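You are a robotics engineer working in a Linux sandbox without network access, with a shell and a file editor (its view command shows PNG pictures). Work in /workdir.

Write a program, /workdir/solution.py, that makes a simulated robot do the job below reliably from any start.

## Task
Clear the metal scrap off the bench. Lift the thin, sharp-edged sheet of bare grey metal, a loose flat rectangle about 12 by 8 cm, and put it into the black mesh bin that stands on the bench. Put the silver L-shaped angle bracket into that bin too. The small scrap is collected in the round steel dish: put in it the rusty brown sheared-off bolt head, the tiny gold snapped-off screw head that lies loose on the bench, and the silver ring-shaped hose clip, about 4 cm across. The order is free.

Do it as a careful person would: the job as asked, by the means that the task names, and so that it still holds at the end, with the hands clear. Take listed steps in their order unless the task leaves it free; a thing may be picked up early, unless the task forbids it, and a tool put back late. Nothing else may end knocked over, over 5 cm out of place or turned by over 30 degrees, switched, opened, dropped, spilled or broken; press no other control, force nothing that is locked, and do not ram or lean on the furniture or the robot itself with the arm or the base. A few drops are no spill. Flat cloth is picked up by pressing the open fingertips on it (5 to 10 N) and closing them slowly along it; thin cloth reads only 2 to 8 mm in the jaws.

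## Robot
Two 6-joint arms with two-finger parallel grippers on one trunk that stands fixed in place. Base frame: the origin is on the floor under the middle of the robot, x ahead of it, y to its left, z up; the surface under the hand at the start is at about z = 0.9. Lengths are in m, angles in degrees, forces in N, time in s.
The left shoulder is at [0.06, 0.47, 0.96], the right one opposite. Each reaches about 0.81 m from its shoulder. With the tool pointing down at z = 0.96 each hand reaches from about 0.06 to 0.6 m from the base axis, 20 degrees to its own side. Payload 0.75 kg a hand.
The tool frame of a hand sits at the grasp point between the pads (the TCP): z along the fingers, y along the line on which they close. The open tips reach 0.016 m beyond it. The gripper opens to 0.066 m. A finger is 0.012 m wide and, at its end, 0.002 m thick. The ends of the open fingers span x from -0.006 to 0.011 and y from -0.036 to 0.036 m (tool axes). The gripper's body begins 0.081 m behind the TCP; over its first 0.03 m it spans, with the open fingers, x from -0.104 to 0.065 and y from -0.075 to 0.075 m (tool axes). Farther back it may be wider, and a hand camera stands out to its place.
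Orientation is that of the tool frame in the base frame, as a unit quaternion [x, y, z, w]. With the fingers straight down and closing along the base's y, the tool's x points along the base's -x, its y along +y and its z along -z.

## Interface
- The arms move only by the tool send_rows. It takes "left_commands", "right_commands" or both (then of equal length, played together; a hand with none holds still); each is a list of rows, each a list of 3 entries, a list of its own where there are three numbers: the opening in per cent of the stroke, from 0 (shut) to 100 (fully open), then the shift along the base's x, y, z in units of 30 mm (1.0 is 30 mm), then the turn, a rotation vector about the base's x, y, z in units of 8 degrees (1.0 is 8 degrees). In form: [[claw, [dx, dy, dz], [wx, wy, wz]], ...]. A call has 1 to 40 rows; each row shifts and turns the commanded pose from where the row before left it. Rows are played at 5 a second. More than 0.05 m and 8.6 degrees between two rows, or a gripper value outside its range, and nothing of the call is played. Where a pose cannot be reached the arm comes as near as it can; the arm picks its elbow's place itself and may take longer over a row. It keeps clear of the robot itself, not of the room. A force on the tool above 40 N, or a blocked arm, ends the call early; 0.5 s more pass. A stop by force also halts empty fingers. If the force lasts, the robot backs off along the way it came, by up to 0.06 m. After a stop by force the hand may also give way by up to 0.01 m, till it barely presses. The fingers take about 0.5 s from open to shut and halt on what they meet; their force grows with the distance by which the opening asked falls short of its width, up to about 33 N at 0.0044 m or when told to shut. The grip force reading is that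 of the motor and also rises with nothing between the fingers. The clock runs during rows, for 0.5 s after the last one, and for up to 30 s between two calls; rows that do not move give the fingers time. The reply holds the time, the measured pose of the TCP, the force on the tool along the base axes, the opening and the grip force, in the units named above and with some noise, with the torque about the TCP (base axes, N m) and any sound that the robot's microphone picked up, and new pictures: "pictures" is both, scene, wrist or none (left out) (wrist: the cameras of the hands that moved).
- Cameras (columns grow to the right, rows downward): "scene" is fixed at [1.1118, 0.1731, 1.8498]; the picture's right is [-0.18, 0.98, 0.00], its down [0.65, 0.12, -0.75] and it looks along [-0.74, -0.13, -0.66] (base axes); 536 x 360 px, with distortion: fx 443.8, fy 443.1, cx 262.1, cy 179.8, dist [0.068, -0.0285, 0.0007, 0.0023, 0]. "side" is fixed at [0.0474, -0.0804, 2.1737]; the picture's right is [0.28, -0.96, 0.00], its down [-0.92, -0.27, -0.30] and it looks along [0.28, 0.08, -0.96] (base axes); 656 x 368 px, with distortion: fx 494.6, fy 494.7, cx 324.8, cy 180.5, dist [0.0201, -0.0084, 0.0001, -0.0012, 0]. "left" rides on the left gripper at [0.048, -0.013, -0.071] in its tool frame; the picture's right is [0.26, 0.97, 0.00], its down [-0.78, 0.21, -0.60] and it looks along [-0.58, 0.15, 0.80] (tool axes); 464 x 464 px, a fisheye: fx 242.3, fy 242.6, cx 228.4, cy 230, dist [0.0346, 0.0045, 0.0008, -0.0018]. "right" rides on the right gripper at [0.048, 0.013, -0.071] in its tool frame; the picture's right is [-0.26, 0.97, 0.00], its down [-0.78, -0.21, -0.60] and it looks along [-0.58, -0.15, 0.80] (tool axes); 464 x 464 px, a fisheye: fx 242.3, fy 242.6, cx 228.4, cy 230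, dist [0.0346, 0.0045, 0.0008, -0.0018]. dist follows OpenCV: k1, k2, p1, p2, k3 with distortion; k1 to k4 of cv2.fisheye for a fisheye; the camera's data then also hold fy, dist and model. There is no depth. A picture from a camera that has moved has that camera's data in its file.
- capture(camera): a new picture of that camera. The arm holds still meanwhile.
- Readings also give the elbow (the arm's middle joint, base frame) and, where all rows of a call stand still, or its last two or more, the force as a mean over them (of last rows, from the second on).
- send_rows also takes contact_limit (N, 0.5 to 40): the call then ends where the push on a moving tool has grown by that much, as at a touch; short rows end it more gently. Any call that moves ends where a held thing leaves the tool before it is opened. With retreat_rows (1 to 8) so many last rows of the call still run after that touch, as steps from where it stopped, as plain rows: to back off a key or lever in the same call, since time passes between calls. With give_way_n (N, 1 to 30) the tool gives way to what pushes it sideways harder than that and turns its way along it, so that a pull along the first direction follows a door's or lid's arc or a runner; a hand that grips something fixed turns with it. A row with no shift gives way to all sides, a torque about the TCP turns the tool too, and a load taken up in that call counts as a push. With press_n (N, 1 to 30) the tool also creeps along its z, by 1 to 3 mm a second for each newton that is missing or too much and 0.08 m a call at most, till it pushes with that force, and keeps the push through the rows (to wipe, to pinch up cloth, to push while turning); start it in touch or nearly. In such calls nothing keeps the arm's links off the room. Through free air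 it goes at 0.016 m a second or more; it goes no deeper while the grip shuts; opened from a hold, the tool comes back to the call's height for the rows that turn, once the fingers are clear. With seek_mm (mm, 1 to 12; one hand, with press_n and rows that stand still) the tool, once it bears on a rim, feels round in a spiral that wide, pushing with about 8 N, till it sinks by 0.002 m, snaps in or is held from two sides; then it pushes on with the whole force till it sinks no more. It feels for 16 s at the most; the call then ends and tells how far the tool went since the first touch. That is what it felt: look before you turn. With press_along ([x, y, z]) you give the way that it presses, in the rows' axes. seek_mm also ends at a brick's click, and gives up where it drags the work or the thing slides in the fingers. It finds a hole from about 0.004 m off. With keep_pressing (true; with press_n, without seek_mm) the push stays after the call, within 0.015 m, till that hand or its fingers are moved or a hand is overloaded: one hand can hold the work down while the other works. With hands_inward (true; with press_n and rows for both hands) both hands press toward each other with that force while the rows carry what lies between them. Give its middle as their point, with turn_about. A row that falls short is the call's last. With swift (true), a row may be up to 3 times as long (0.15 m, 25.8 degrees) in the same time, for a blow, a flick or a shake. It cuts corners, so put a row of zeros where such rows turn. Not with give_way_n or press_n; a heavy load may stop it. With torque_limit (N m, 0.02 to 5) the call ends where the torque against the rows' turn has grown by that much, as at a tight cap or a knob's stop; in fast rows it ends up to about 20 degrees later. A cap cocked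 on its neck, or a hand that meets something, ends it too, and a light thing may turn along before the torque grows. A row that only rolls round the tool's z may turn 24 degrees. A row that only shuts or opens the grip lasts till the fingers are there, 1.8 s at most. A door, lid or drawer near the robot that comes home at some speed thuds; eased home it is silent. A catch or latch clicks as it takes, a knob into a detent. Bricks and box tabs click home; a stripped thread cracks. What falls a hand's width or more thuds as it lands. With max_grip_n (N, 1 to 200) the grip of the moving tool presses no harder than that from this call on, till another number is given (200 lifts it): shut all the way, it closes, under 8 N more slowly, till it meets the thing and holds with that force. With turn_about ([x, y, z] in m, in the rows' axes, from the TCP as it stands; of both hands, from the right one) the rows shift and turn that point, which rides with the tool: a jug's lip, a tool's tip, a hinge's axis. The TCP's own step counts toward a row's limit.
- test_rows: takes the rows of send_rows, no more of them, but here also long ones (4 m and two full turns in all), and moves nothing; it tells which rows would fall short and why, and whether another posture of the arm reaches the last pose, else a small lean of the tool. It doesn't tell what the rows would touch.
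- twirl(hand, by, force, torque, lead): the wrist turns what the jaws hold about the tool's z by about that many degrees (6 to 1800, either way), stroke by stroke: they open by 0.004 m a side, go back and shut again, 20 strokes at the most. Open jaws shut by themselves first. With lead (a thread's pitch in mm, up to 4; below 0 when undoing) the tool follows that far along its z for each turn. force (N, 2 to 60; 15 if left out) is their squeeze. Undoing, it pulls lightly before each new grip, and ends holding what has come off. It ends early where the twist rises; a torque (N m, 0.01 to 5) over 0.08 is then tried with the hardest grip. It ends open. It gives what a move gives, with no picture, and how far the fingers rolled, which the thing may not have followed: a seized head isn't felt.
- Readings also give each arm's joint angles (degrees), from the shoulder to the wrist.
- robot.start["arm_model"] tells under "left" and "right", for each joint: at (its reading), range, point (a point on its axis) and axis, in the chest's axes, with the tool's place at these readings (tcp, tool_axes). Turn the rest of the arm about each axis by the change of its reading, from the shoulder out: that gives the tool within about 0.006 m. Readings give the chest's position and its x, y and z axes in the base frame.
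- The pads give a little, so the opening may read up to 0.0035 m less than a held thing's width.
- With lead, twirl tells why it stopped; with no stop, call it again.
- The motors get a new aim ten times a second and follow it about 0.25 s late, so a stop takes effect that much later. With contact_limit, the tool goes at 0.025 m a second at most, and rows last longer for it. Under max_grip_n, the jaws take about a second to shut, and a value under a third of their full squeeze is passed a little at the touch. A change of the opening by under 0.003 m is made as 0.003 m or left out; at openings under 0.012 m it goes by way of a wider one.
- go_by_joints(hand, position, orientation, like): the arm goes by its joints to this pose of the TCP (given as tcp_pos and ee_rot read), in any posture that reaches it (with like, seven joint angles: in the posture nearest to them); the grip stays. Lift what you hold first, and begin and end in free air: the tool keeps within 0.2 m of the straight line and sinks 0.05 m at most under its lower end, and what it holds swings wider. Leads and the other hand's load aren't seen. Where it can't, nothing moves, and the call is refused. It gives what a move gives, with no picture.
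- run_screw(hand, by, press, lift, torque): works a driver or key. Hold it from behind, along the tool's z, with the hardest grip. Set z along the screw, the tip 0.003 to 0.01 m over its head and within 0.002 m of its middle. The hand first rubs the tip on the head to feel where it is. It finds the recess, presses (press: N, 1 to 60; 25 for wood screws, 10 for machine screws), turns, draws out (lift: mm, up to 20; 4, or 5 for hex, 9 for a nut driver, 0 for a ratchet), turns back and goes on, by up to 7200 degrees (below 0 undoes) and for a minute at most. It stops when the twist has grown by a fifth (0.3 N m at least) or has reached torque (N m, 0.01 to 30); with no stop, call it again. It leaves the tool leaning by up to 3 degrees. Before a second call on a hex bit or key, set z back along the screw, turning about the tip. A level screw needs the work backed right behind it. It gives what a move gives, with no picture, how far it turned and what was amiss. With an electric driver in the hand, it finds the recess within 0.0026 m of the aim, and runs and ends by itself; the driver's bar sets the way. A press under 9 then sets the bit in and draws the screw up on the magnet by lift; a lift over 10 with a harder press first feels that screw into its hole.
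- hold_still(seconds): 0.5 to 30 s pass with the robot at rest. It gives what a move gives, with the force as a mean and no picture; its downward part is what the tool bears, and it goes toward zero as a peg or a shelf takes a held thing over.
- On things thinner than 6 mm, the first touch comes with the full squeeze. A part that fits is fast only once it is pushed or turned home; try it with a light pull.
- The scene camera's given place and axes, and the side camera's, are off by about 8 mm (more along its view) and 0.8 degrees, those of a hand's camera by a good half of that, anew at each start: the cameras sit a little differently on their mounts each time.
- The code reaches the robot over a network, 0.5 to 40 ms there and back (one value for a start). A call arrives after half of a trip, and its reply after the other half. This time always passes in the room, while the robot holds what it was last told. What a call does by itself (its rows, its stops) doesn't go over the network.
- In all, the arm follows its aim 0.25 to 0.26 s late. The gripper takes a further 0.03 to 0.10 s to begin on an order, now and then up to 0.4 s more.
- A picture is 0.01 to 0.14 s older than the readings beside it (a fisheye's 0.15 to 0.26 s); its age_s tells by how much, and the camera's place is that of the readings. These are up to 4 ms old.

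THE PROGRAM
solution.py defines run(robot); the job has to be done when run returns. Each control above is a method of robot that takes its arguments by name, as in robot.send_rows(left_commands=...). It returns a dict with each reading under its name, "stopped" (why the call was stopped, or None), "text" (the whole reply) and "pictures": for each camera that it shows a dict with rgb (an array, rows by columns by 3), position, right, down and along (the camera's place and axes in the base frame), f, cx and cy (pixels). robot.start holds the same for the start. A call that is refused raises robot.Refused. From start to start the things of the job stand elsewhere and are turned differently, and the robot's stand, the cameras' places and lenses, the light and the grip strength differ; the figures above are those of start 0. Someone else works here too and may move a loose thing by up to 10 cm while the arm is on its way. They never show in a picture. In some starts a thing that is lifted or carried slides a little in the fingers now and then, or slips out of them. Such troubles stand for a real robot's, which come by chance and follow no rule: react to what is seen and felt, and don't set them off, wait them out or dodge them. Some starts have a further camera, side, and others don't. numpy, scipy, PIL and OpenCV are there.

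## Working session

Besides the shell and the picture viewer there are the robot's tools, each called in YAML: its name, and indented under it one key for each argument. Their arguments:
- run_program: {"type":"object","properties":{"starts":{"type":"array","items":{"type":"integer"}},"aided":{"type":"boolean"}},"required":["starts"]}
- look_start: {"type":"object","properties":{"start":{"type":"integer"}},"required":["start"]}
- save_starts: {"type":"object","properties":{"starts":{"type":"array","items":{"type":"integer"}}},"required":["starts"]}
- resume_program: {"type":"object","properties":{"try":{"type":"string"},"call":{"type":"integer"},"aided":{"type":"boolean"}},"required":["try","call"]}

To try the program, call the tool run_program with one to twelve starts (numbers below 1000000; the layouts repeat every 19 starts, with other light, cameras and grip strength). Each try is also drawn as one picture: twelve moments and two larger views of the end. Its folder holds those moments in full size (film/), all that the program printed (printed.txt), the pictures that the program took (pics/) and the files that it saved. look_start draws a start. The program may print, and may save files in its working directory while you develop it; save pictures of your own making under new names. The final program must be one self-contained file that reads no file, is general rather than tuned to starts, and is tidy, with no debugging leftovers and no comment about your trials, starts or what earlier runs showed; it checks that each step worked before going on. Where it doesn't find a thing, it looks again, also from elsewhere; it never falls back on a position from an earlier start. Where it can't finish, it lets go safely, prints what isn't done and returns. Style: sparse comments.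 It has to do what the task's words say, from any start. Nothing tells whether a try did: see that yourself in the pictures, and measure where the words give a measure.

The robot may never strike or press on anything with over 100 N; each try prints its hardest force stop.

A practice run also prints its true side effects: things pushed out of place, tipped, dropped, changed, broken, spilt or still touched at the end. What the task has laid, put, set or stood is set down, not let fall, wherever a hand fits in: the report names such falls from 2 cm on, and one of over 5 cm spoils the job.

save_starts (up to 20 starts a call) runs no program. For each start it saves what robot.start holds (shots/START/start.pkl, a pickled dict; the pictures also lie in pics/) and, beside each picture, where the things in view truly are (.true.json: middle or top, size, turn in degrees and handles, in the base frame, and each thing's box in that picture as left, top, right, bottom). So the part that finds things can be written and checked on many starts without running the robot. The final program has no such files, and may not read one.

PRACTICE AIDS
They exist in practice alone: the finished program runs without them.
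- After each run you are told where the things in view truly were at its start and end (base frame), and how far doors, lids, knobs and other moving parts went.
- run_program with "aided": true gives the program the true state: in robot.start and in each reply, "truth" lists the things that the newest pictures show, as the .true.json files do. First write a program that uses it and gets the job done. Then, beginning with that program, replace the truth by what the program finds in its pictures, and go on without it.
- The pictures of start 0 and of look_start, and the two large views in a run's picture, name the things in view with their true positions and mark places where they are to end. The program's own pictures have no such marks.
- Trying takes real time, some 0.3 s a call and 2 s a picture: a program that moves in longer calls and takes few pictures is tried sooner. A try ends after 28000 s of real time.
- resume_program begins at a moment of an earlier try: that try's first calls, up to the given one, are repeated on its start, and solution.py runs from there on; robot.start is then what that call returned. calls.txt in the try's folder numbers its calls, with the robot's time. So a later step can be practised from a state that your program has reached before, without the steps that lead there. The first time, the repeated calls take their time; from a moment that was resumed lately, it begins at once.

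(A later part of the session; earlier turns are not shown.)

```bash
cd /workdir; cat src/b_things.py
```

```text
# ---------------------------------------------------------------- finding things

def box_faces(low, high):
    """Corners of a box's faces, in the order -x, +x, -y, +y, -z, +z."""
    square = [(0, 0), (0, 1), (1, 1), (1, 0)]
    picks = [[np.roll([side, a, b], axis) for a, b in square] for axis in range(3) for side in (0, 1)]
    return np.where(picks, high, low)


BRACKET_FACES = np.array([box_faces([0, -LEG_WIDTH / 2, 0], [x, LEG_WIDTH / 2, z])
                          for x, z in ((LEG, 0.003), (0.003, LEG))])
BRACKET_LIES = {"flat": np.eye(3), "on edge": turn(0, 90), "tent": turn(1, 135)}


class Sighting:
    """A thing's place as one picture shows it; quality runs up to about 1, doubt is in metres."""

    def __init__(self, view, xy, quality, yaw=0.0, lie=None):
        self.xy, self.quality, self.yaw, self.lie = np.array(xy[:2], float), quality, yaw, lie
        self.doubt = 0.02 if view.hand is None else 0.003 + 0.06 * norm(at(xy, BENCH) - view.hand[0])


def find_edge(view, near_y, span, x_range=(0.17, 0.42)):
    """The bench's near edge as its x at near_y, its slope and a quality."""
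    ys = np.linspace(-span, span, 60)
    wood = (1 - view.grey) * ramp(view.light, -0.6, -0.25)

    def score(p, gap):
        line = np.stack([p[:, :1] + p[:, 1:] * ys, np.broadcast_to(near_y + ys, (len(p), len(ys)))], -1)
        inner, outer = (view.project(at(line + [s * gap, 0], BENCH)) for s in (1, -1))
        step = ramp(view.lookup(view.light, inner) - view.lookup(view.light, outer), 0, 0.35)
        step = np.maximum(step, view.lookup(view.grey - view.metal, outer))
        return mean_seen(view.lookup(wood, inner) * step, 0.4)

    gap = max(0.003, 1.5 * view.pixel_size(np.array([view.room.edge, near_y, BENCH])))
    tried = grid(np.arange(*x_range, gap * 0.7), np.arange(-0.2, 0.21, 0.7 * gap / span))
    best, quality = climb(lambda p: score(p, gap), tried[np.argmax(score(tried, gap))], [gap / 2, gap / span / 2], 2)
    best, _ = climb(lambda p: score(p, gap / 4), best, [gap / 3, gap / span / 3], 3)
    return best[0], best[1], quality


def find_bin(view, near, span):
    ring = circle(48)

    def foot(p, gap):
        centre = p[:, None, :2]
        far = ((centre + BIN_FOOT * ring - view.pos[:2]) * ring).sum(-1) > 0
        z = BENCH + BIN_BAND * far + p[:, 2:]
        inner, outer = (view.sample(view.black, at(centre + (BIN_FOOT + s * gap) * ring, z)) for s in (-1, 1))
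        return mean_seen(ramp(inner - outer, 0.05, 0.55), 0.5)

    def rim(p):
        pts = p[:, None] + at(BIN_RIM * ring, BENCH + BIN_HEIGHT)
        across = np.cross(at(ring[:, ::-1] * [-1, 1], 0.0), pts - view.pos)
        across *= 0.01 / norm(across)[..., None]
        inner, on, outer = (view.sample(view.black, pts + s * across) for s in (-1, 0, 1))
        return mean_seen(ramp(on - np.maximum(inner, outer), 0, 0.5), 0.35)

    def score(p, gap):
        return (foot(p, gap) + rim(p)) / 2 if view.hand is None else foot(p, gap)

    tried = at(area(near, span, 0.006), 0.0)
    tried = tried[tried[:, 0] > view.room.edge + BIN_FOOT - 0.02]
    tried = tried[mean_seen(view.sample(view.black, at(tried[:, None, :2] + 0.07 * circle(8), BENCH)) - 0.5, 0.1) >= 0]
    if not len(tried):
        return None
    fits = [climb(lambda p: score(p, 0.006), tried[i], [0.004, 0.004, 0.004], 3)
            for i in peaks(tried, score(tried, 0.01), 0.03, 4)]
    best, quality = max(fits, key=lambda f: f[1] - 2 * abs(f[0][2]))
    if quality < 0.55 or abs(best[2]) > 0.05:
        return None
    return Sighting(view, view.brought_down(best), quality)


def find_dish(view, near, span):
    ring = circle(40)

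    def score(p, gap):
        z = np.broadcast_to(BENCH + DISH_HEIGHT + p[:, 2:], (len(p), len(ring)))
        core, inner, outer = (view.sample(view.grey, at(p[:, None, :2] + r * ring, z))
                              for r in (0.04, DISH_RIM - gap, DISH_RIM + gap + 0.002))
        return mean_seen(inner - outer, 0.5) * mean_seen(core, 0.2)

    tried = at(area(near, span, 0.007), 0.0)
    tried = tried[(tried[:, 0] > view.room.edge + 0.04) & (tried[:, 0] < REACH - 0.04)]
    if view.room.bin is not None:
        tried = tried[norm(tried[:, :2] - view.room.bin) > BIN_FOOT + 0.05]
    steel = view.grey * ramp(view.light, -1.2, -0.7)
    tried = tried[mean_seen(view.sample(steel, at(tried[:, None, :2] + 0.04 * circle(12), BENCH + 0.03)), 0.2) > 0.4]
    if not len(tried):
        return None
    gap = max(0.003, 1.5 * view.pixel_size(at(near, BENCH)))
    fits = [climb(lambda p: score(p, min(gap, 0.006)), tried[i], [0.004, 0.004, 0.004 * (view.hand is not None)], 3)
            for i in peaks(tried, score(tried, 0.009), 0.03, 3)]
    best, quality = max(fits, key=lambda f: f[1])
    return Sighting(view, best, quality) if quality > 0.6 and abs(best[2]) < 0.03 else None


def sheet_outline(p, inset):
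    """Points round the sheet for rows of x, y, scale and yaw."""
    long, short = np.linspace(-0.85, 0.85, 12), np.linspace(-0.8, 0.8, 8)
    unit = np.vstack([np.c_[long, np.full(12, s)] for s in (-1, 1)] + [np.c_[np.full(8, s), short] for s in (-1, 1)])
    flat = unit * (p[:, 2, None, None] * SHEET / 2 - inset)
    return at(p[:, None, :2], 0.0) + at(flat, BENCH + 0.002) @ np.swapaxes(turn(2, p[:, 3]), -1, -2)


def find_sheet(view, near, span):
    def score(p, gap):
        inner, outer = (view.sample(view.metal, sheet_outline(p, s * gap)) for s in (1, -1))
        return mean_seen(inner - outer, 0.65)

    places = area(near, span, 0.008)
    places = places[mean_seen(view.sample(view.metal, at(places[:, None] + 0.028 * circle(8), BENCH))) > 0.8]
    places = places[places[:, 0] > view.room.edge - 0.03]
    if not len(places):
        return []
    tried = np.array([[x, y, 1, yaw] for x, y in places for yaw in range(0, 180, 10)], float)
    fits = []
    for i in peaks(tried, score(tried, 0.008), 0.03, 3):
        gap = max(0.0015, 1.2 * view.pixel_size(at(tried[i], BENCH)))
        steps = np.array([0.003, 0.003, 0.04 * (view.hand is not None), 3])
        rough, _ = climb(lambda p: score(p, 4 * gap) + score(p, 2 * gap) + score(p, gap), tried[i], steps, 2)
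        fine, _ = climb(lambda p: score(p, 2 * gap) + score(p, gap) + score(p, gap / 2), rough, steps / 2, 3)
        fits.append((fine, score(fine[None], max(2 * gap, 0.004))[0]))
    best, quality = max(fits, key=lambda f: f[1])
    if quality < 0.72 or abs(best[2] - 1) > 0.2:
        return []
    sheet = Sighting(view, best, quality, wrap(best[3], 180))
    sheet.info = [best[2]]
    return [sheet]


class TopView:
    """Part of a picture redrawn as if seen from straight above."""

    def __init__(self, view, near, span, z, step=0.001):
        places = area(near, span, step)
        side = int(round(math.sqrt(len(places))))
        self.view, self.step, self.places = view, step, places.reshape(side, side, 2)
        pts = at(self.places, z)
        self.uv = view.project(pts)
        self.uv[behind_bin(view.room, view.pos, pts) | (view.pixel_size(pts) > 0.0024)] = OUT_OF_VIEW

    def layer(self, values):
        return self.view.lookup(values, self.uv)

    def slope(self, values):
        """The layer's gradient as complex numbers."""
        along_x, along_y = np.gradient(self.layer(values))
        return along_x + 1j * along_y

    def ring_mean(self, field, inner, outer, order=0, sector=360):
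        """Mean over a ring round each cell; of order 1 and 2, how far the field lies along the radius."""
        ticks = np.arange(-int(outer / self.step) - 1, int(outer / self.step) + 2) * self.step
        arm = ticks[:, None] + 1j * ticks
        ring = (np.abs(arm) >= inner) & (np.abs(arm) <= outer) & (np.abs(np.angle(arm, True)) <= sector / 2)
        kernel = ring * np.exp(1j * order * np.angle(arm)) / ring.sum()
        known = np.nan_to_num(field)
        real, imag, seen = (cv2.filter2D(m.astype(np.float32), -1, k.astype(np.float32), borderType=cv2.BORDER_CONSTANT)
                            for m, k in ((known.real, kernel.real), (known.imag, kernel.imag),
                                         (np.isfinite(field), np.abs(kernel))))
        return (real + imag) / np.maximum(seen, 0.75)

    def strongest(self, response, least, apart=0.015):
        strong = response > least
        places, values = self.places[strong], response[strong]
        for i in peaks(places, values, apart, 10):
            weights = np.maximum(values - 0.85 * values[i], 0) * (norm(places - places[i]) < 0.005)
            yield weights @ places / weights.sum(), float(values[i])


def around(view, layer, xy, z, radii, count=24):
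    """The layer's values on circles round a place, one row for each radius."""
    return view.sample(layer, at(xy + np.array(radii)[:, None, None] * circle(count), z))


def share(condition, values):
    return condition.sum() / max(np.isfinite(values).sum(), 1)


def middling(values):
    values = values[np.isfinite(values)]
    return float(np.median(values)) if len(values) else np.nan


def find_screw(view, near, span, floor=BENCH):
    z, found = floor + 0.003, []
    top = TopView(view, near, span, z)
    glare = ramp(view.tint, 0, 0.6) * ramp(view.light, 0, 0.3)
    brass = (view.gold + 0.09 * np.clip(view.tint, 0, 1)) * (1 + 2 * glare)
    brass = np.minimum(brass, 0.4 - 0.3 * np.minimum(glare, 0.6))
    yellow = top.layer(np.where(view.tint < 0.6 + 0.25 * glare, brass, np.minimum(brass, 0)))
    spot = top.ring_mean(yellow, 0, 0.004) - top.ring_mean(np.maximum(yellow, 0), 0.01, 0.016)
    for xy, _ in top.strongest(spot, 0.05):
        close = norm(top.places - xy) < 0.009
        base = max(middling(around(view, brass, xy, z, (0.012, 0.016))), 0)
        peak = np.nanpercentile(yellow[close], 92) - base
        blob = close & (yellow > base + peak / 2)
        beyond = around(view, brass, xy, z, (0.012, 0.016, 0.022))
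        size = blob.sum() * top.step ** 2
        shine = middling(around(view, view.light, xy, z, (0.002, 0.0035)))
        peak += 0.25 * np.clip(shine, -0.6, 0.4)
        if peak > 0.14 and 3e-5 < size < 1.9e-4 and share(beyond > base + peak / 2, beyond) < 0.06:
            found.append(Sighting(view, top.places[blob].mean(0), min(1.0, peak / 0.3) * np.isfinite(beyond).mean()))
            found[-1].info = [peak, size * 1e4, shine]
    return found


def find_bolt(view, near, span, floor=BENCH):
    z, found = floor + 0.004, []
    top = TopView(view, near, span, z)
    contrast = view.light if floor == BENCH else view.tint
    slope = top.slope(contrast)
    whole, far_side = (top.ring_mean(slope / np.hypot(np.abs(slope), 0.03), 0.006, 0.0095, 1, sector)
                       for sector in (360, 230))
    brink = view.room.edge + 0.028
    for xy, roundness in top.strongest(np.where(top.places[..., 0] < brink, far_side, whole), 0.62):
        inner, light, tint, gold = (middling(around(view, m, xy, z, (0.001, 0.003, 0.0045)))
                                    for m in (contrast, view.light, view.tint, view.gold))
        on_top = (circle(24)[:, 0] > -0.1) | (xy[0] > brink)
        outer, metal, grey = (around(view, m, xy, z, radii)[:, on_top] for m, radii in (
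            (contrast, (0.0115, 0.014)), (view.metal, (0.007, 0.011)), (view.grey, (0.012,))))
        depth = middling(outer) - inner
        rusty = 0.18 < depth and light > -1.5 and -0.25 < tint < 0.4 and -0.25 < gold < -0.02
        core, rim = (middling(outer) - middling(around(view, contrast, xy, z, (r,))) for r in (0.0015, 0.0055))
        apart = share(outer > inner + 0.5 * depth, outer)
        on_wood = share(metal > 0.6, metal) < 0.15 and middling(grey) < 0.5
        if rusty and apart > 0.8 and (floor > BENCH or (on_wood and rim > 0.55 * core)):
            found.append(Sighting(view, xy, roundness * apart))
            found[-1].info = [roundness, depth, tint, gold, apart, light, middling(outer)]
    return found


def find_clip(view, near, span, floor=BENCH):
    z, found = floor + 0.009, []
    top = TopView(view, near, span, z)
    slopes = top.slope(view.light), 0.4 * top.slope(view.tint)
    edges = sum(s * s for s in slopes) / (sum(np.abs(s) ** 2 for s in slopes) + 0.025 ** 2)
    outline = top.ring_mean(edges, CLIP_RADIUS - 0.002, CLIP_RADIUS + 0.002, 2)
    for xy, roundness in top.strongest(outline, 0.48):
        hole = around(view, view.grey, xy, z, (0.004, 0.009, 0.013))
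        beside = np.nan_to_num(around(view, view.metal, xy, z, (0.023, 0.025, 0.027), 72)).mean(0)
        beyond = np.nan_to_num(around(view, view.metal, xy, z, (0.036,), 72)).mean(0)
        housing = ndimage.gaussian_filter1d(beside - beyond, 3, mode="wrap")
        if floor > BENCH or (share(hole < 0.5, hole) > 0.85 and housing.max() > 0.2):
            found.append(Sighting(view, xy, roundness, 5.0 * np.argmax(housing)))
            found[-1].info = [roundness, share(hole < 0.5, hole), housing.max(), beside.mean()]
    return found


def bracket_points(pts, lie, xy, yaw):
    """Places points of the bracket, given from its fold with the legs along x and z, as it lies on the bench."""
    rot = turn(2, yaw) @ BRACKET_LIES[lie]
    outline = np.array([[x, y, z] for x, z in ((0, 0), (LEG, 0), (0, LEG)) for y in (-LEG_WIDTH / 2, LEG_WIDTH / 2)])
    lying = outline @ BRACKET_LIES[lie].T
    middle = np.r_[(lying.min(0) + lying.max(0))[:2] / 2, lying[:, 2].min()]
    return pts @ rot.T + at(xy, BENCH) - turn(2, yaw) @ middle


def draw_bracket(eye, lie, xy, yaw, step, half):
    """Top-view stencils of the bracket: faces that must look grey, faces that may mirror the wood, and edges."""
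    faces = bracket_points(BRACKET_FACES, lie, xy, yaw)
    middles = faces.mean(2)
    normals = middles - middles.mean(1, keepdims=True)
    flat = eye[:2] + (faces[..., :2] - eye[:2]) * (eye[2] - BENCH) / (eye[2] - faces[..., 2:])
    outlines = np.round(((flat - xy) / step + half)[..., ::-1] * 16).astype(np.int32)
    facing = ((eye - middles) * normals).sum(-1) / norm(normals)
    kinds, edges = np.zeros((2, 2 * half + 1, 2 * half + 1), np.uint8)
    for leg in np.argsort([-facing[0, 5], -facing[1, 1]]):
        for face in np.flatnonzero(facing[leg] > 0):
            grey = normals[leg, face, 2] > 0.6 * norm(normals[leg, face]) or (lie, leg, face) == ("flat", 1, 1)
            cv2.fillConvexPoly(kinds, outlines[leg, face], 1 if grey else 2, shift=4)
            cv2.fillConvexPoly(edges, outlines[leg, face], 0, shift=4)
            cv2.polylines(edges, [outlines[leg, face]], True, 1, shift=4)
    return [m.astype(np.float32) for m in (kinds == 1, kinds == 2, edges)]


def fit_bracket(view, near):
    step, half, slack = 0.002, 38, 15
    top = TopView(view, near, (half + slack) * step, BENCH, step)
    slope = np.hypot(np.abs(top.slope(view.light)), 0.5 * np.abs(top.slope(view.tint)))
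    grey, edge = top.layer(view.grey), slope / np.hypot(slope, 0.06)
    maps = [np.nan_to_num(m, nan=hidden).astype(np.float32) for m, hidden in (
        (2 * grey - 1, -0.25), (0.6 * grey - 0.05, -0.05), (3 * (edge - 0.6), -0.5), (-grey, 0.0))]

    def match(lie, xy, yaw):
        stencils = draw_bracket(view.pos, lie, xy, yaw, step, half)
        body = stencils[0] + stencils[1]
        stencils.append(cv2.dilate(body, np.ones((9, 9))) - cv2.dilate(body, np.ones((3, 3))))
        scores = sum(cv2.matchTemplate(m, s, cv2.TM_CCORR) for m, s in zip(maps, stencils))
        i, j = np.unravel_index(np.argmax(scores), scores.shape)
        return scores[i, j], lie, top.places[i + half, j + half], yaw, (i, j), stencils

    def best_of(poses, count):
        return sorted((match(*pose) for pose in poses), key=lambda fit: -fit[0])[:count]

    fits = best_of([(lie, near, yaw) for lie in BRACKET_LIES for yaw in range(0, 360, 12)], 8)
    for spread, count in ((6, 3), (3, 1), (1.5, 1)):
        fits = best_of([(lie, xy, yaw + k * spread) for _, lie, xy, yaw, *_ in fits for k in (-1, 0, 1)], count)
    score, lie, xy, yaw, (i, j), stencils = fits[0]
    window = np.s_[i:i + 2 * half + 1, j:j + 2 * half + 1]
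    on_faces, on_edges, wood_round = (mean_seen(m[window][stencils[k] > 0], least) if stencils[k].any() else 0.0
                                      for m, k, least in ((grey, 0, 0.8), (edge, 2, 0.8), (1 - grey, 3, 0.7)))
    bracket = Sighting(view, xy, math.sqrt(on_faces) * on_edges * wood_round ** 2, wrap(yaw), lie)
    bracket.info = [score, on_faces, on_edges, wood_round, list(BRACKET_LIES).index(lie)]
    return bracket


def find_bracket(view, near, span):
    for sheet in find_sheet(view, near, span + 0.08):
        view = view.without(sheet_outline(np.array([[*sheet.xy, 1, sheet.yaw]]), -0.004)[0])
    top = TopView(view, near, span + 0.05, BENCH + 0.005, 0.002)
    metal = top.layer(view.metal)
    lump = top.ring_mean(metal, 0, 0.018) * top.ring_mean(1 - top.layer(view.grey), 0.025, 0.06) ** 2
    lump[np.abs(top.places - near[:2]).max(-1) > span] = 0
    lump[top.places[..., 0] < view.room.edge] = 0
    fits = [fit_bracket(view, xy) for xy, _ in itertools.islice(top.strongest(lump, 0.08, 0.05), 3)]
    return [fit for fit in fits if fit.quality > 0.42]
```

```bash
cd /workdir; cat src/c_arm.py
```

```text
# ---------------------------------------------------------------- arms

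class Room:
    """What the arms have to keep clear of."""

    def __init__(self):
        self.bin = None
        self.dish = None
        self.edge = STAND_FRONT + 0.05
        self.lumps = {}

    def bin_gap(self, pts):
        if self.bin is None:
            return np.full(pts.shape[:-1], 1.0)
        here = np.stack([norm(pts[..., :2] - self.bin) - BIN_FOOT, pts[..., 2] - BENCH], -1)
        wall = np.array([BIN_RIM - BIN_FOOT, BIN_HEIGHT])
        along = np.clip(here @ wall / (wall @ wall), 0, 1)
        return norm(here - along[..., None] * wall) - 0.004

    def low_gap(self, pts, skip=()):
        """Distance to the dish and to what lies about, as upright cylinders; of a skipped dish the wall is left."""
        gap = np.full(pts.shape[:-1], 1.0)
        if self.dish is not None:
            outside = norm(pts[..., :2] - self.dish) - DISH_RIM
            gap = corner_gap(np.abs(outside) if "dish" in skip else outside - 0.003, pts[..., 2] - BENCH - DISH_HEIGHT)
        for name, (xy, radius, height) in self.lumps.items():
            if name not in skip:
                gap = np.minimum(gap, corner_gap(norm(pts[..., :2] - xy) - radius, pts[..., 2] - BENCH - height))
        return gap

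    def top_gap(self, pts):
        bench = corner_gap(self.edge - pts[..., 0], pts[..., 2] - BENCH)
        stand = corner_gap(pts[..., 0] - STAND_FRONT, pts[..., 2] - STAND_TOP)
        return np.minimum(bench, stand)


def corner_gap(a, b):
    return np.where((a > 0) & (b > 0), np.hypot(a, b), np.maximum(a, b))


class Arm:
    LIMITS = np.array([[-150, 150], [-98, 66], [10, 170], [-160, 160], [12, 122], [-162, 162]], float)
    BODY = np.array([
        [0.017, 0.06, -0.09, 0.02], [-0.017, 0.06, -0.09, 0.02], [0.017, -0.06, -0.09, 0.02],
        [-0.017, -0.06, -0.09, 0.02], [0, 0.025, -0.09, 0.034], [0, -0.025, -0.09, 0.034],
        [0.046, 0, -0.08, 0.023], [-0.098, 0.014, -0.117, 0.02], [-0.098, -0.014, -0.117, 0.02],
        [-0.06, 0, -0.128, 0.026], [0, 0, -0.13, 0.036], [0, 0, -0.165, 0.042], [0, 0, -0.2, 0.043]])
    NO_LOAD = np.zeros((0, 4))

    def __init__(self, robot, side, room):
        self.robot, self.side, self.room = robot, side, room
        model = robot.start["arm_model"][side]
        joints = np.array(model["point"], float)
        upper = joints[3] - joints[1]
        self.shoulder = joints[1] + robot.start["chest position"]
        self.lengths = norm(upper), norm(joints[5] - joints[3]), norm(model["tcp"] - joints[5])
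        self.crank = math.degrees(math.atan2(upper[0], upper[2])) - model["at"][1]
        self.other = None
        self.claw = 100.0
        self.load = self.NO_LOAD
        self.taken_at = None
        self.read(robot.start)
        self.aim, self.aim_rot = self.pos.copy(), self.rot.copy()
        self.home = self.pos.copy(), self.rot.copy()

    def read(self, reply):
        self.pos = np.array(reply[self.side + "_tcp_pos"], float)
        self.rot = Rotation.from_quat(reply[self.side + "_ee_rot"]).as_matrix()
        self.force = np.array(reply[self.side + "_ft_force"], float)
        self.width = float(reply[self.side + "_grip_width"])
        self.heard = bool(reply.get("heard"))

    def heading_to(self, xy):
        return float(bearing(xy[:2] - self.shoulder[:2]))

    def forward(self, q):
        """Elbow, wrist, TCP and tool axes for rows of joint angles."""
        waist = turn(2, q[..., 0])
        elbow = self.shoulder + self.lengths[0] * (waist @ turn(1, q[..., 1] + self.crank))[..., 2]
        fore = waist @ turn(1, q[..., 1] + q[..., 2])
        wrist = elbow + self.lengths[1] * fore[..., 2]
        rot = fore @ turn(2, q[..., 3]) @ turn(1, q[..., 4]) @ turn(2, q[..., 5])
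        return elbow, wrist, wrist + self.lengths[2] * rot[..., 2], rot

    def inverse(self, pos, rot):
        """Joint angles with the elbow up, and whether they lie well within the joints' ranges."""
        a, b, c = self.lengths
        w = pos - c * rot[..., 2] - self.shoulder
        d = norm(w)
        bend = np.arccos(np.clip((d * d - a * a - b * b) / (2 * a * b), -1, 1))
        upper = np.arctan2(norm(w[..., :2]), w[..., 2]) - np.arctan2(b * np.sin(bend), a + b * np.cos(bend))
        waist, fore = bearing(w), np.degrees(upper + bend)
        m = np.swapaxes(turn(2, waist) @ turn(1, fore), -1, -2) @ rot
        lift = np.degrees(upper) - self.crank
        q = np.stack([waist, lift, fore - lift, bearing(m[..., 2]),
                      np.degrees(np.arccos(np.clip(m[..., 2, 2], -1, 1))),
                      np.degrees(np.arctan2(m[..., 2, 1], -m[..., 2, 0]))], -1)
        return q, self.within(q) & (d < a + b - 0.008) & (norm(w[..., :2]) > 0.09)

    def unstretched(self, pos, rot):
        """The place itself, or the nearest one that the arm is long enough for."""
        a, b, c = self.lengths
        w = pos - c * rot[:, 2] - self.shoulder
        return pos - w * max(0.0, 1 - (a + b - 0.004) / norm(w))

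    def within(self, q):
        return np.all((q >= self.LIMITS[:, 0]) & (q <= self.LIMITS[:, 1]), -1)

    def spheres(self, q, opening=None, load=None):
        """Centres and radii of balls that cover the forearm, the hand and its load."""
        half = (self.width if opening is None else opening) / 2
        fingers = [[0, s * (half + y), z, r] for s in (-1, 1)
                   for y, z, r in ((0.001, 0.01, 0.007), (0.004, -0.01, 0.013), (0.012, -0.042, 0.026))]
        hand = np.vstack([fingers, self.BODY, self.load if load is None else load])
        elbow, wrist, pos, rot = self.forward(q)
        steps = np.linspace(0, 0.88, 8)[:, None]
        fore = elbow[..., None, :] + steps * (wrist - elbow)[..., None, :]
        centres = np.concatenate([pos[..., None, :] + hand[:, :3] @ np.swapaxes(rot, -1, -2), fore], -2)
        return centres, np.concatenate([hand[:, 3], np.full(len(steps), 0.035)])

    def gaps(self, q, opening=None, load=None, skip=()):
        """Free space toward the bin, the low things, and the bench and stand."""
        pts, radii = self.spheres(q, opening, load)
        room = self.room
        return np.stack([(g - radii).min(-1) for g in
                         (room.bin_gap(pts), room.low_gap(pts, skip), room.top_gap(pts))], -1)

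    def rate(self, pos, rot, opening=STROKE, load=NO_LOAD, skip=(), margin=0.018):
        """How awkward each pose is for this arm; infinite where it can't be taken safely."""
        q, reached = self.inverse(pos, rot)
        cost = np.full(reached.shape, np.inf)
        q = q[reached]
        to_bin, to_things, _ = self.gaps(q, opening, load, skip).T
        strain = np.maximum([(0.07 - to_bin) / 0.02, (0.015 - to_things) / 0.007, (45 - q[:, 2]) / 15,
                             np.abs(q[:, 3]) / 120, np.abs(q[:, 5]) / 120], 0)
        cost[reached] = np.where((to_bin > margin) & (to_things > 0), (strain ** 2).sum(0), np.inf)
        return cost

    def turn_cost(self, rot):
        return norm(turn_between(self.aim_rot, rot)) / 120

    def room_to_move(self, q):
        """The gaps, the distance to the other hand, and how far a load is in over the bench."""
        _, _, tcp, rot = self.forward(q)
        apart = norm(tcp - self.other.pos) - 0.24
        over_bench = np.ones_like(apart)
        if len(self.load):
            over_bench = (tcp + rot @ self.load[:, :3].mean(0))[..., 0] - self.room.edge
        return np.concatenate([self.gaps(q), apart[..., None], over_bench[..., None]], -1)

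    def plan(self, goal):
        """Joint-space corners of a short free path, by way of up to two resting postures; a load is kept low."""
        start = self.inverse(self.aim, self.aim_rot)[0]
        ends = self.room_to_move(np.array([start, goal]))
        reach, height, lean, heading = grid([0.22, 0.32, 0.42, 0.5], [1.0, 1.08, 1.2, 1.33], [0, 30, 65],
                                            np.linspace(start[0], goal[0], 5).tolist()
                                            + [start[0] - 20, start[0] + 20, goal[0] - 20, goal[0] + 20]).T
        vias, ok = self.inverse(at(self.shoulder[:2] + reach[:, None] * toward(heading), height),
                                tool_frame(heading, lean))
        vias = vias[ok]
        vias = np.vstack([np.c_[vias[:, :5], np.full(len(vias), roll)] for roll in (start[5], goal[5])])

        def cost(a, b):
            return norm((a - b) * [1, 1, 1, 0.5, 0.5, 0.2])

        demands = [(0.045, 0.05, np.inf), (0.03, 0.05, np.inf), (0.025, 0.025, np.inf), (0.018, -1.0, np.inf)]
        if len(self.load):
            top = self.forward(np.array([start, goal]))[2][:, 2].max()
            demands[:0] = [(0.045, 0.05, top + 0.05), (0.045, 0.05, top + 0.1), (0.035, 0.05, top + 0.1),
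                           (0.03, 0.025, top + 0.1)]
        for margin, over_bench, ceiling in demands:
            wanted = np.array([margin, 0.03, 0.03, 0.03, over_bench])

            def free(a, b, gap_a, gap_b):
                t = np.linspace(0, 1, int(cost(a, b) / 2.0) + 3)[:, None]
                ease = np.clip(cost(a, b) * np.array([t, 1 - t]) / 25.0 - 0.4, 0, 1)
                need = np.minimum(*(np.minimum(g, wanted) * (1 - e) + wanted * e for g, e in zip((gap_a, gap_b), ease)))
                return np.all(self.room_to_move(a + t * (b - a)) >= need - 0.004)

            if free(start, goal, *ends):
                return [start, goal]
            open_vias = vias[np.all(self.room_to_move(vias) >= wanted, -1) & (self.forward(vias)[2][:, 2] < ceiling)]
            open_vias = open_vias[np.argsort(cost(start, open_vias) + cost(open_vias, goal))][:250]
            first, last = [], []
            for via in open_vias:
                out, back = free(start, via, ends[0], wanted), free(via, goal, wanted, ends[1])
                if out and back:
                    return [start, via, goal]
                first += [via] * bool(out)
                last += [via] * bool(back)
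            pairs = sorted(itertools.product(first[:30], last[:30]),
                           key=lambda v: cost(start, v[0]) + cost(*v) + cost(v[1], goal))
            for a, b in pairs[:300]:
                if free(a, b, wanted, wanted):
                    return [start, a, b, goal]
        raise Setback("no free path for the %s arm" % self.side)

    def play(self, poses, **options):
        """Sends the poses as rows, then a row of rest."""
        poses = [(self.unstretched(pos, rot), rot) for pos, rot in poses]
        poses.append(poses[-1])
        for i in range(0, len(poses), 40):
            rows, before = [], (self.aim, self.aim_rot)
            for pos, rot in poses[i:i + 40]:
                rows.append([self.claw, ((pos - self.aim) / 0.03).tolist(),
                             (turn_between(self.aim_rot, rot) / 8.0).tolist()])
                self.aim, self.aim_rot = pos, rot
            try:
                reply = self.robot.send_rows(**{self.side + "_commands": rows}, **options)
            except self.robot.Refused as refusal:
                self.aim, self.aim_rot = before
                raise Setback("a move of the %s arm was refused: %s" % (self.side, refusal))
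            self.read(reply)
            if reply["stopped"] or "out of reach" in reply["text"] or norm(self.aim - self.pos) > 0.055:
                LOG("TEXT", reply["text"], self.aim, self.pos)
                self.aim, self.aim_rot = self.pos.copy(), self.rot.copy()
                raise Setback("the %s arm did not get there (%s)" % (self.side, reply["stopped"] or "out of reach"))
        return reply

    def follow(self, corners, step=0.03):
        poses = []
        for a, b in zip(corners, corners[1:]):
            _, _, pos, rot = self.forward(np.linspace(a, b, 25))
            swing = max(norm(turn_between(r0, r1)) for r0, r1 in zip(rot, rot[1:]))
            count = math.ceil(24 * max(norm(np.diff(pos, axis=0)).max() / step, swing / 7.0, 0.01))
            _, _, pos, rot = self.forward(np.linspace(a, b, count + 1)[1:])
            poses += list(zip(pos, rot)) + [(pos[-1], rot[-1])]
        self.play(poses[:-1])

    def travel(self, pos, rot):
        self.follow(self.plan(self.inverse(np.asarray(pos, float), rot)[0]), 0.022 if len(self.load) else 0.03)

    def shift(self, by, step=0.015):
        """Moves the aim along a straight line."""
        count = max(1, math.ceil(norm(by) / step))
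        self.play((self.aim + np.asarray(by) * (i + 1) / count, self.aim_rot) for i in range(count))

    def settle(self, pos, tolerance=0.002, tries=3):
        """Works the soft arm to a place by its readings."""
        for _ in range(tries):
            if norm(pos - self.pos) > tolerance:
                self.shift(pos - self.pos)

    def sink(self, pos):
        """Goes over a place by the readings, and down toward its height if it is above that."""
        self.shift(np.minimum(pos - self.pos, [np.inf, np.inf, 0.0]), 0.012)

    def rise(self, z):
        """Goes straight up till the readings show that height."""
        self.shift(max(z - self.aim[2], 0.0) * UP, 0.012)
        for _ in range(2):
            if self.pos[2] < z - 0.004:
                self.shift((z - self.pos[2]) * UP)

    def feel(self, way, expected, early=0.012, late=0.014):
        """Creeps along a line till something holds the hand back, eases off, and tells if that was where expected."""
        trail = []
        for _ in range(40):
            aside = expected - self.pos
            ahead = aside @ way
            if ahead < -late:
                break
            trail.append(((self.aim - self.pos) @ way, self.pos @ way, -self.force @ way))
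            LOG("feel", round(ahead * 1e3, 1), np.round(np.array(trail[-1]) * [1e3, 1e3, 1], 1), np.round((aside - ahead * way) * 1e3, 1))
            if len(trail) > 2:
                lag, gone, push = np.subtract(trail[-1], trail[-3])
                behind, _, force = trail[-1]
                touched = gone < 0.0018 and push > 3.0 and force > 6.0 or gone < 0.0006 and behind > 0.009
                blocked = gone < 0.005 and push > 5.0 and force > 21.0
                if blocked or touched and ahead < early:
                    self.shift(-lag * way)
                    return ahead < early
            stride = np.clip((ahead - early) / 2, 0.003, 0.012)
            self.shift(stride * way + np.clip(0.6 * (aside - ahead * way), -0.004, 0.004))
        return False

    def jaws(self, opening):
        self.claw = float(np.clip(100.0 * opening / STROKE, 0, 100))
        self.play([(self.aim, self.aim_rot)] * 3)

    def shut(self, gently):
        self.claw = 0.0
        self.play([(self.aim, self.aim_rot)] * (7 if gently else 2), max_grip_n=10 if gently else 200)

    def park(self):
        if norm(self.aim - self.home[0]) > 0.001:
            self.travel(*self.home)

    def go(self, pos, rot):
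        self.other.park()
        self.travel(pos, rot)
```

```bash
cd /workdir; cat src/d_scout.py; cat dev/rv.py; cat dev/t28.py; cat dev/sumry.py
```

```text
# ---------------------------------------------------------------- keeping track

FINDERS = {"clip": find_clip, "bolt": find_bolt, "screw": find_screw, "bracket": find_bracket, "sheet": find_sheet}
BULK = {"clip": (0.029, 0.012), "bolt": (0.009, 0.009), "screw": (0.006, 0.008), "bracket": (0.033, 0.05)}


def likeliest(readings):
    values, doubts = zip(*readings)
    return np.average(values, 0, np.power(doubts, -2.0))


class Scout:
    """Takes the pictures and keeps the best knowledge of where everything is."""

    def __init__(self, robot, room, arms):
        self.robot, self.room, self.arms = robot, room, arms
        self.leads, self.misleads = dict.fromkeys(FINDERS), {name: [] for name in FINDERS}
        self.edges, self.dish_doubt = [], 1.0
        self.in_scene, self.scene_errors = {}, [(np.zeros(2), 0.016)]
        self.open_jaws, self.mounts, self.first_views = {arm: [] for arm in arms}, {}, {}
        self.stations = []
        self.cells = at(grid(np.arange(0.22, 0.63, 0.025), np.arange(-0.72, 0.73, 0.025)), BENCH)
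        self.unseen = self.likely = np.exp(-norm((self.cells[:, :2] - [0.3, 0.0]) / [0.25, 0.6]) ** 2)

    def begin(self):
        pictures = self.robot.start["pictures"]
        for camera in ("scene", "side"):
            if camera in pictures:
                self.overview(camera, pictures[camera])
        for arm in self.arms:
            self.scan(arm, self.hand_view(arm, pictures.get(arm.side)), FINDERS)

    def view(self, camera, picture, **setting):
        first = self.first_views.get(camera)
        view = View(picture, self.room, first and first.wood, **setting)
        self.first_views.setdefault(camera, view)
        return view

    def fixed_view(self, camera, picture=None):
        picture = picture or self.robot.capture(camera=camera)["pictures"][camera]
        balls = [ball for arm in self.arms for ball in zip(*arm.spheres(arm.inverse(arm.pos, arm.rot)[0]))]
        return self.view(camera, picture, balls=balls)

    def hand_view(self, arm, picture=None):
        if picture is None:
            arm.read(self.robot.hold_still(seconds=0.5))
            picture = self.robot.capture(camera=arm.side)["pictures"][arm.side]
        shots = self.open_jaws[arm]
        if arm.width > STROKE - 0.001 and (len(shots) < 4 or arm not in self.mounts):
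            shots.append(np.asarray(picture["rgb"], np.float32)[..., :3].mean(-1))
            mount = camera_mount(picture, arm.pos, arm.rot, np.max(shots, 0))
            if mount is not None:
                self.mounts[arm] = mount
        return self.view(arm.side, picture, hand=(arm.pos, arm.rot, arm.width), mount=self.mounts.get(arm, np.zeros(3)))

    def overview(self, camera="scene", picture=None):
        """Finds the edge, the bin, the dish and the sheet in a fixed camera's picture."""
        view, middle = self.fixed_view(camera, picture), np.array([0.3, 0.0])
        self.note_edge(find_edge(view, 0.0, 0.5), 0.02)
        self.note_bin(find_bin(view, middle, 0.6), camera)
        self.note_dish(find_dish(view, middle, 0.6), camera)
        self.note("sheet", find_sheet(view, middle, 0.6))

    def note_edge(self, edge, doubt):
        if edge[2] > 0.85 and abs(edge[1]) < 0.15:
            self.edges.append((edge[0], doubt))
            self.room.edge = likeliest(self.edges)

    def place_bin(self, name, seen, camera):
        """The bin is followed in the scene camera, whose error is learnt from what other cameras show too."""
        if camera == "scene":
            self.in_scene[name] = seen.xy
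        elif name in self.in_scene and norm(self.in_scene[name] - seen.xy) < 0.04:
            self.scene_errors.append((self.in_scene[name] - seen.xy, seen.doubt))
        if "bin" in self.in_scene:
            self.room.bin = self.in_scene["bin"] - likeliest(self.scene_errors)

    def note_bin(self, seen, camera=None):
        if seen is not None:
            self.room.bin = seen.xy
            self.place_bin("bin", seen, camera)

    def note_dish(self, seen, camera=None):
        if seen is None:
            return
        self.place_bin("dish", seen, camera)
        moved = self.room.dish is not None and norm(seen.xy - self.room.dish) > 2 * (seen.doubt + self.dish_doubt)
        if seen.doubt < self.dish_doubt or (moved and seen.quality > 0.75):
            self.room.dish, self.dish_doubt = seen.xy, seen.doubt

    def recover_dish(self, arm):
        """Looks for a dish that has been moved: with the scene camera, else from higher up."""
        self.dish_doubt = 1.0
        self.overview()
        if self.dish_doubt == 1.0:
            x, y, z, heading = grid([-0.12, -0.06, 0], [-0.06, 0, 0.06], [0.15, 0.2], np.arange(0, 360, 30)).T
            pos, rot = at(self.room.dish + np.c_[x, y], BENCH + z), tool_frame(heading, 10.0)
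            around_dish = at(self.room.dish + 0.12 * circle(12), BENCH + DISH_HEIGHT)
            arm.travel(*self.vantage([arm], pos, rot, around_dish)[1:])
            self.note_dish(find_dish(self.hand_view(arm), self.room.dish, 0.2))

    def bin_moved(self):
        seen = find_bin(self.fixed_view("scene"), self.room.bin, 0.14)
        LOG("check bin", seen and (seen.xy.round(3), round(seen.quality, 2)), self.in_scene, self.room.bin.round(3))
        if seen is None or norm(seen.xy - self.in_scene.get("bin", self.room.bin)) < 0.025:
            return False
        self.note_bin(seen, "scene")
        return True

    def surroundings(self, view):
        """Brings the edge, the bin and the dish up to date from a hand's picture."""
        room, here = self.room, view.hand[0]
        if view.pos[0] > room.edge:
            reach = norm(here - [room.edge, here[1], BENCH])
            self.note_edge(find_edge(view, here[1], 0.12, (room.edge - 0.06, room.edge + 0.06)), 0.003 + 0.06 * reach)
        if room.bin is None:
            self.note_bin(find_bin(view, here, 0.35))
        self.note_dish(find_dish(view, *((here, 0.35) if room.dish is None else (room.dish, 0.13))))

    def on_bench(self, sightings):
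        room = self.room
        return [s for s in sightings if s.xy[0] > room.edge - 0.01 - s.doubt
                and any(norm(s.xy - arm.shoulder[:2]) < REACH for arm in self.arms)
                and (room.dish is None or norm(s.xy - room.dish) > DISH_RIM - 0.005)
                and (room.bin is None or norm(s.xy - room.bin) > BIN_FOOT - 0.01)]

    def trust(self, name, seen):
        if seen is None:
            return -1.0
        return seen.quality - 6 * seen.doubt - 0.25 * sum(norm(seen.xy - xy) < 0.035 for xy in self.misleads[name])

    def sees(self, name):
        return self.trust(name, self.leads[name]) > 0.45

    def note(self, name, sightings):
        self.set_lead(name, max([self.leads[name]] + self.on_bench(sightings), key=lambda s: self.trust(name, s)))

    def set_lead(self, name, seen):
        self.leads[name] = seen
        self.room.lumps.pop(name, None)
        if seen is not None and name in BULK:
            self.room.lumps[name] = (seen.xy, *BULK[name])

    def lose(self, name, near):
        """Forgets a thing's place, so that the next search begins round there."""
        self.set_lead(name, None)
        self.stations = []
        self.unseen = 0.2 * self.likely + np.exp(-(norm(self.cells[:, :2] - near[:2]) / 0.13) ** 2)

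    def shows(self, arm, pos, rot, pts):
        """Which of the points the open hand's camera has in view, for one pose or for rows of them."""
        view = self.first_views[arm.side]
        from_pos, from_rot, _ = view.hand
        return np.isfinite(view.sample(view.clear, from_pos + (pts - pos[..., None, :]) @ rot @ from_rot.T))

    def vantage(self, arms, pos, rot, pts, cost=0.0, margin=0.04):
        """Of the given arms and poses, those that show the points best."""
        costs = np.array([cost + arm.rate(pos, rot, margin=margin) + norm(pos - arm.pos)
                          + 15 * (1 - self.shows(arm, pos, rot, pts).mean(-1)) for arm in arms])
        which, i = np.unravel_index(np.argmin(costs), costs.shape)
        if not np.isfinite(costs[which, i]):
            raise Setback("no hand gets to a place to look from")
        return arms[which], pos[i], rot[i]

    def in_sight(self, arm, pos, rot):
        """Which cells of the bench the open hand's camera shows well from a pose."""
        eye = pos + rot @ HAND_EYE
        return (self.shows(arm, pos, rot, self.cells) & ~behind_bin(self.room, eye, self.cells)
                & (norm(self.cells - eye) < 0.33) & (self.cells[:, 0] > self.room.edge - 0.02))

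    def scan(self, arm, view, names):
        self.surroundings(view)
        for name in names:
            self.note(name, FINDERS[name](view, arm.pos, 0.25))
        self.unseen = np.where(self.in_sight(arm, arm.pos, arm.rot), 0.2, 1.0) * self.unseen

    def next_station(self):
        """The arm and pose that show most of what has been seen least."""
        options = []
        farthest = self.room.edge + 0.03 if self.room.bin is None else 0.6
        for arm in self.arms:
            x, y, swing, lean = grid(np.arange(self.room.edge + 0.02, farthest, 0.075), np.arange(-0.6, 0.61, 0.1),
                                     [-70, -35, 0, 35, 70], [-10, 5, 20]).T
            pos = at(np.c_[x, y], BENCH + TIP + 0.15)
            rot = tool_frame(bearing(pos - arm.shoulder) + swing, lean)
            cost = arm.rate(pos, rot, margin=0.05)
            for i in np.flatnonzero(np.isfinite(cost)):
                repeats = sum(norm(pos[i] - p) < 0.11 and norm(turn_between(r, rot[i])) < 40 for p, r in self.stations)
                effort = 1 + 0.1 * cost[i] + 0.5 * norm(pos[i] - arm.pos) + 2 * repeats
                options.append((self.unseen @ self.in_sight(arm, pos[i], rot[i]) / effort, arm, pos[i], rot[i]))
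        return max(options, key=lambda option: option[0])[1:]

    def search(self, names, looks=14):
        """Looks over the bench, from ever new places, till the named things and both containers are found."""
        for look in range(looks):
            missing = [name for name in names if self.trust(name, self.leads[name]) < 0.55 - 0.02 * look]
            if not missing and self.room.bin is not None and self.room.dish is not None:
                return
            arm, pos, rot = self.next_station()
            self.stations.append((pos, rot))
            arm.go(pos, rot)
            self.scan(arm, self.hand_view(arm), names)
            LOG("search", arm.side, pos.round(2), {n: (s.xy.round(3), round(s.quality, 2)) for n, s in self.leads.items() if s and n in names})

    def spot(self, view, name, near, span, floor=BENCH):
        """The thing as a hand's picture shows it close by, or None."""
        found = FINDERS[name](view, near, span) if floor == BENCH else FINDERS[name](view, near, span, floor)
        found = [s for s in found if norm(s.xy - near[:2]) < span]
        return max(self.on_bench(found) if floor == BENCH else found, key=lambda s: s.quality, default=None)

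    def steady(self, arm, name):
        """Looks till the thing is seen twice in the same place, since someone may be moving it."""
        expected, last = self.leads[name].xy, None
        for _ in range(5):
            view = self.hand_view(arm)
            seen = self.spot(view, name, expected, 0.15)
            LOG("steady", name, seen and (seen.xy.round(4), round(seen.quality, 2), round(seen.yaw), seen.lie))
            if seen and last and norm(seen.xy - last.xy) < 0.004:
                self.surroundings(view)
                self.set_lead(name, seen)
                return seen, view
            last = seen or last
        self.misleads[name].append(expected)
        self.lose(name, expected)
        raise Setback("the %s is not where it was seen" % name)
import pickle,json,glob,os,sys,numpy as np,cv2
exec(''.join(open('/workdir/src/'+f).read() for f in('a_geom.py','b_see.py','b_things.py','c_arm.py','d_scout.py','e_job.py')))
np.set_printoptions(suppress=True,linewidth=200,precision=3)
def files(run):
    d=glob.glob('/workdir/runs/'+run)[0]
    V=pickle.load(open(d+'/views.pkl','rb')); V.pop(0,None)
    F=sorted(f for f in glob.glob(d+'/pics/*.png') if not os.path.basename(f).startswith('000'))
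    F.sort(key=lambda f:int(os.path.basename(f).split('_')[0]))
    return {k:(f,V[k]) for k,f in zip(sorted(V),F)}
def view(item):
    f,v=item
    pic=dict(v['pic'],rgb=cv2.imread(f)[...,::-1].copy()); room=Room(); room.__dict__.update(v['room'])
    w=View(pic,room,v.get('wood'),v['hand'],v['mount'],v['balls']); w.rgb=pic['rgb']; return w
def sheet(ims,cols,out='/workdir/pics/a.png'):
    h=max(i.shape[0] for i in ims); w=max(i.shape[1] for i in ims)
    M=np.zeros(((len(ims)+cols-1)//cols*h,cols*w,3),np.uint8)
    for k,i in enumerate(ims): M[k//cols*h:k//cols*h+i.shape[0],k%cols*w:k%cols*w+i.shape[1]]=i if i.ndim==3 else i[...,None]
    cv2.imwrite(out,M[...,::-1])
if __name__=='__main__':
    # rv.py cols scale crop run:a,b,c-d ...
    cols,sc,crop=int(sys.argv[1]),float(sys.argv[2]),int(sys.argv[3]); ims=[]
    for a in sys.argv[4:]:
        run,ks=a.split(':'); F=files(run)
        for r in ks.split(','):
            lo,hi=(list(map(int,r.split('-')))*2)[:2]
            for k in F:
                if lo<=k<=hi:
                    im=cv2.imread(F[k][0])[...,::-1]
                    if crop: im=im[232-crop:232+crop,232-crop:232+crop]
                    im=cv2.resize(im,None,fx=sc,fy=sc,interpolation=cv2.INTER_CUBIC if sc>1 else cv2.INTER_AREA)
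                    cv2.putText(im,f'{run[-7:]}:{k}',(3,14),0,0.5,(0,255,0),1); ims.append(im)
    sheet(ims,cols)
import sys; sys.path.insert(0,'/workdir/dev')
from rv import *
np.seterr(invalid='ignore')
def LOG(*a): pass
import rv; rv.LOG=LOG
bad=0;n=0
for d in sorted(glob.glob('/workdir/shots/*')):
    st=pickle.load(open(d+'/start.pkl','rb'))
    for cam in ('scene','side'):
        if cam not in st['pictures']: continue
        T=json.load(open(glob.glob(d+f'/pics/*{cam}.true.json')[0])); T=T if isinstance(T,list) else T['things']
        t=[x for x in T if x['name']=='steel parts dish']
        room=Room(); v=View(st['pictures'][cam],room)
        b=find_bin(v,np.array([0.3,0]),0.6); room.bin=b and b.xy
        s=find_dish(v,np.array([0.3,0]),0.6); n+=1
        if s is None or not t or norm(s.xy-t[0]['centre'][:2])>0.04: bad+=1; print(d,cam,s and (s.xy,s.quality),t and t[0]['centre'])
print(n,bad)
n=0;miss=0
for d in sorted(glob.glob('/workdir/runs/023_*')):
    F=files(os.path.basename(d))
    for k in F:
        if F[k][1]['hand'] is None:
            v=view(F[k]); s=find_dish(v,np.array([0.3,0]),0.6); n+=1
            if s is None: miss+=1
            elif norm(s.xy-v.room.dish)>0.035: print(d[-8:],k,s.xy,round(s.quality,2),v.room.dish)
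print(n,miss)
import sys,re,glob
for d in sorted(glob.glob('/workdir/runs/%s_*'%sys.argv[1])):
    L=open(d+'/log.txt').read().split('\n')
    ind=[l.split(None,3)[3][:5]+('-' if 'None' in l else '+') for l in L if ' in dish ' in l]
    print(d[-12:],'CRASH' if any('CRASH' in l for l in L) else '',''.join(i[0]+i[-1] for i in ind),'under',[l.split()[2] for l in L if ' under ' in l and 'PRINT' not in l],'miss',sum(' miss ' in l for l in L),'thuds',sum('SOUND' in l for l in L))
```

```bash
cd /workdir; ls runs | tail -15; grep -n -E " dish |Setback|PRINT" runs/027_start436/log.txt | head -60; python dev/rv.py 3 0.9 0 027_start436:95,98,162,170,255
```

```text
026_start3
026_start33
026_start8
027_start317
027_start329
027_start436
027_start437
027_start438
027_start441
027_start447
027_start449
027_start450
027_start451
027_start453
027_start455
26:38 dish [0.512 0.372 0.992] [0.556, 0.295], 0.87
27:41 dish [0.568 0.309 0.994] [0.558, 0.294], 0.86
41:61 in dish clip None
42:64 in dish clip [0.009, 0.011], 0.59
62:95 dish [0.526 0.295 0.994] [0.561, 0.291], 0.65
63:98 dish [0.53  0.293 0.994] [0.556, 0.292], 0.69
64:101 dish [0.527 0.294 0.983] [0.561, 0.288], 0.61
65:104 dish [0.53  0.291 0.993] [0.556, 0.29 ], 0.62
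66:107 dish [0.527 0.291 0.984] [0.557, 0.292], 0.66
83:130 in dish bolt [-0.032, -0.007], 0.63
104:162 dish [0.552 0.269 0.993] None
105:170 dish [0.557 0.275 0.982] None
106:177 dish [0.554 0.276 0.994] None
107:184 dish [0.554 0.275 0.993] None
108:191 dish [0.554 0.275 0.993] None
109:198 dish [0.554 0.275 0.995] None
111:202 PRINT Setback: the dish was not found standing still.
145:255 dish [0.534 0.282 0.994] [0.556, 0.287], 0.61
146:258 dish [0.554 0.262 0.976] None
147:266 dish [0.557 0.274 0.98 ] None
148:273 dish [0.554 0.275 0.995] None
149:280 dish [0.554 0.275 0.995] None
150:287 dish [0.535 0.284 0.994] [0.556, 0.29 ], 0.7
152:287 PRINT Setback: the dish was not found standing still.
184:338 dish [0.552 0.266 0.993] None
185:347 dish [0.554 0.276 0.996] None
186:354 dish [0.554 0.274 0.996] None
187:361 dish [0.554 0.274 0.994] None
188:368 dish [0.554 0.274 0.995] None
189:375 dish [0.554 0.274 0.995] None
191:379 PRINT Setback: the dish was not found standing still.
225:433 dish [0.555 0.274 0.994] None
226:440 dish [0.555 0.276 0.995] None
227:447 dish [0.554 0.273 0.995] None
228:454 dish [0.554 0.275 0.994] None
229:461 dish [0.555 0.275 0.995] None
230:468 dish [0.555 0.274 0.997] None
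232:472 PRINT Setback: the dish was not found standing still.
367:716 dish [0.554 0.275 0.993] None
368:723 dish [0.554 0.277 0.994] None
369:730 dish [0.554 0.277 0.996] None
370:737 dish [0.554 0.276 0.995] None
371:745 dish [0.555 0.275 0.995] None
372:752 dish [0.555 0.276 0.979] None
374:757 PRINT Setback: the dish was not found standing still.
408:811 dish [0.554 0.276 0.994] None
409:818 dish [0.555 0.276 0.996] None
410:825 dish [0.555 0.275 0.998] None
411:832 dish [0.557 0.274 0.981] None
412:839 dish [0.556 0.275 0.981] None
413:848 dish [0.555 0.276 0.997] None
415:852 PRINT Setback: the dish was not found standing still.
449:906 dish [0.554 0.275 0.994] None
450:913 dish [0.555 0.275 0.994] None
451:920 dish [0.555 0.275 0.995] None
452:927 dish [0.555 0.272 0.995] None
453:935 dish [0.557 0.274 0.981] None
454:942 dish [0.556 0.274 0.979] None
456:946 PRINT Setback: the dish was not found standing still.
490:1000 dish [0.554 0.274 0.994] None
```

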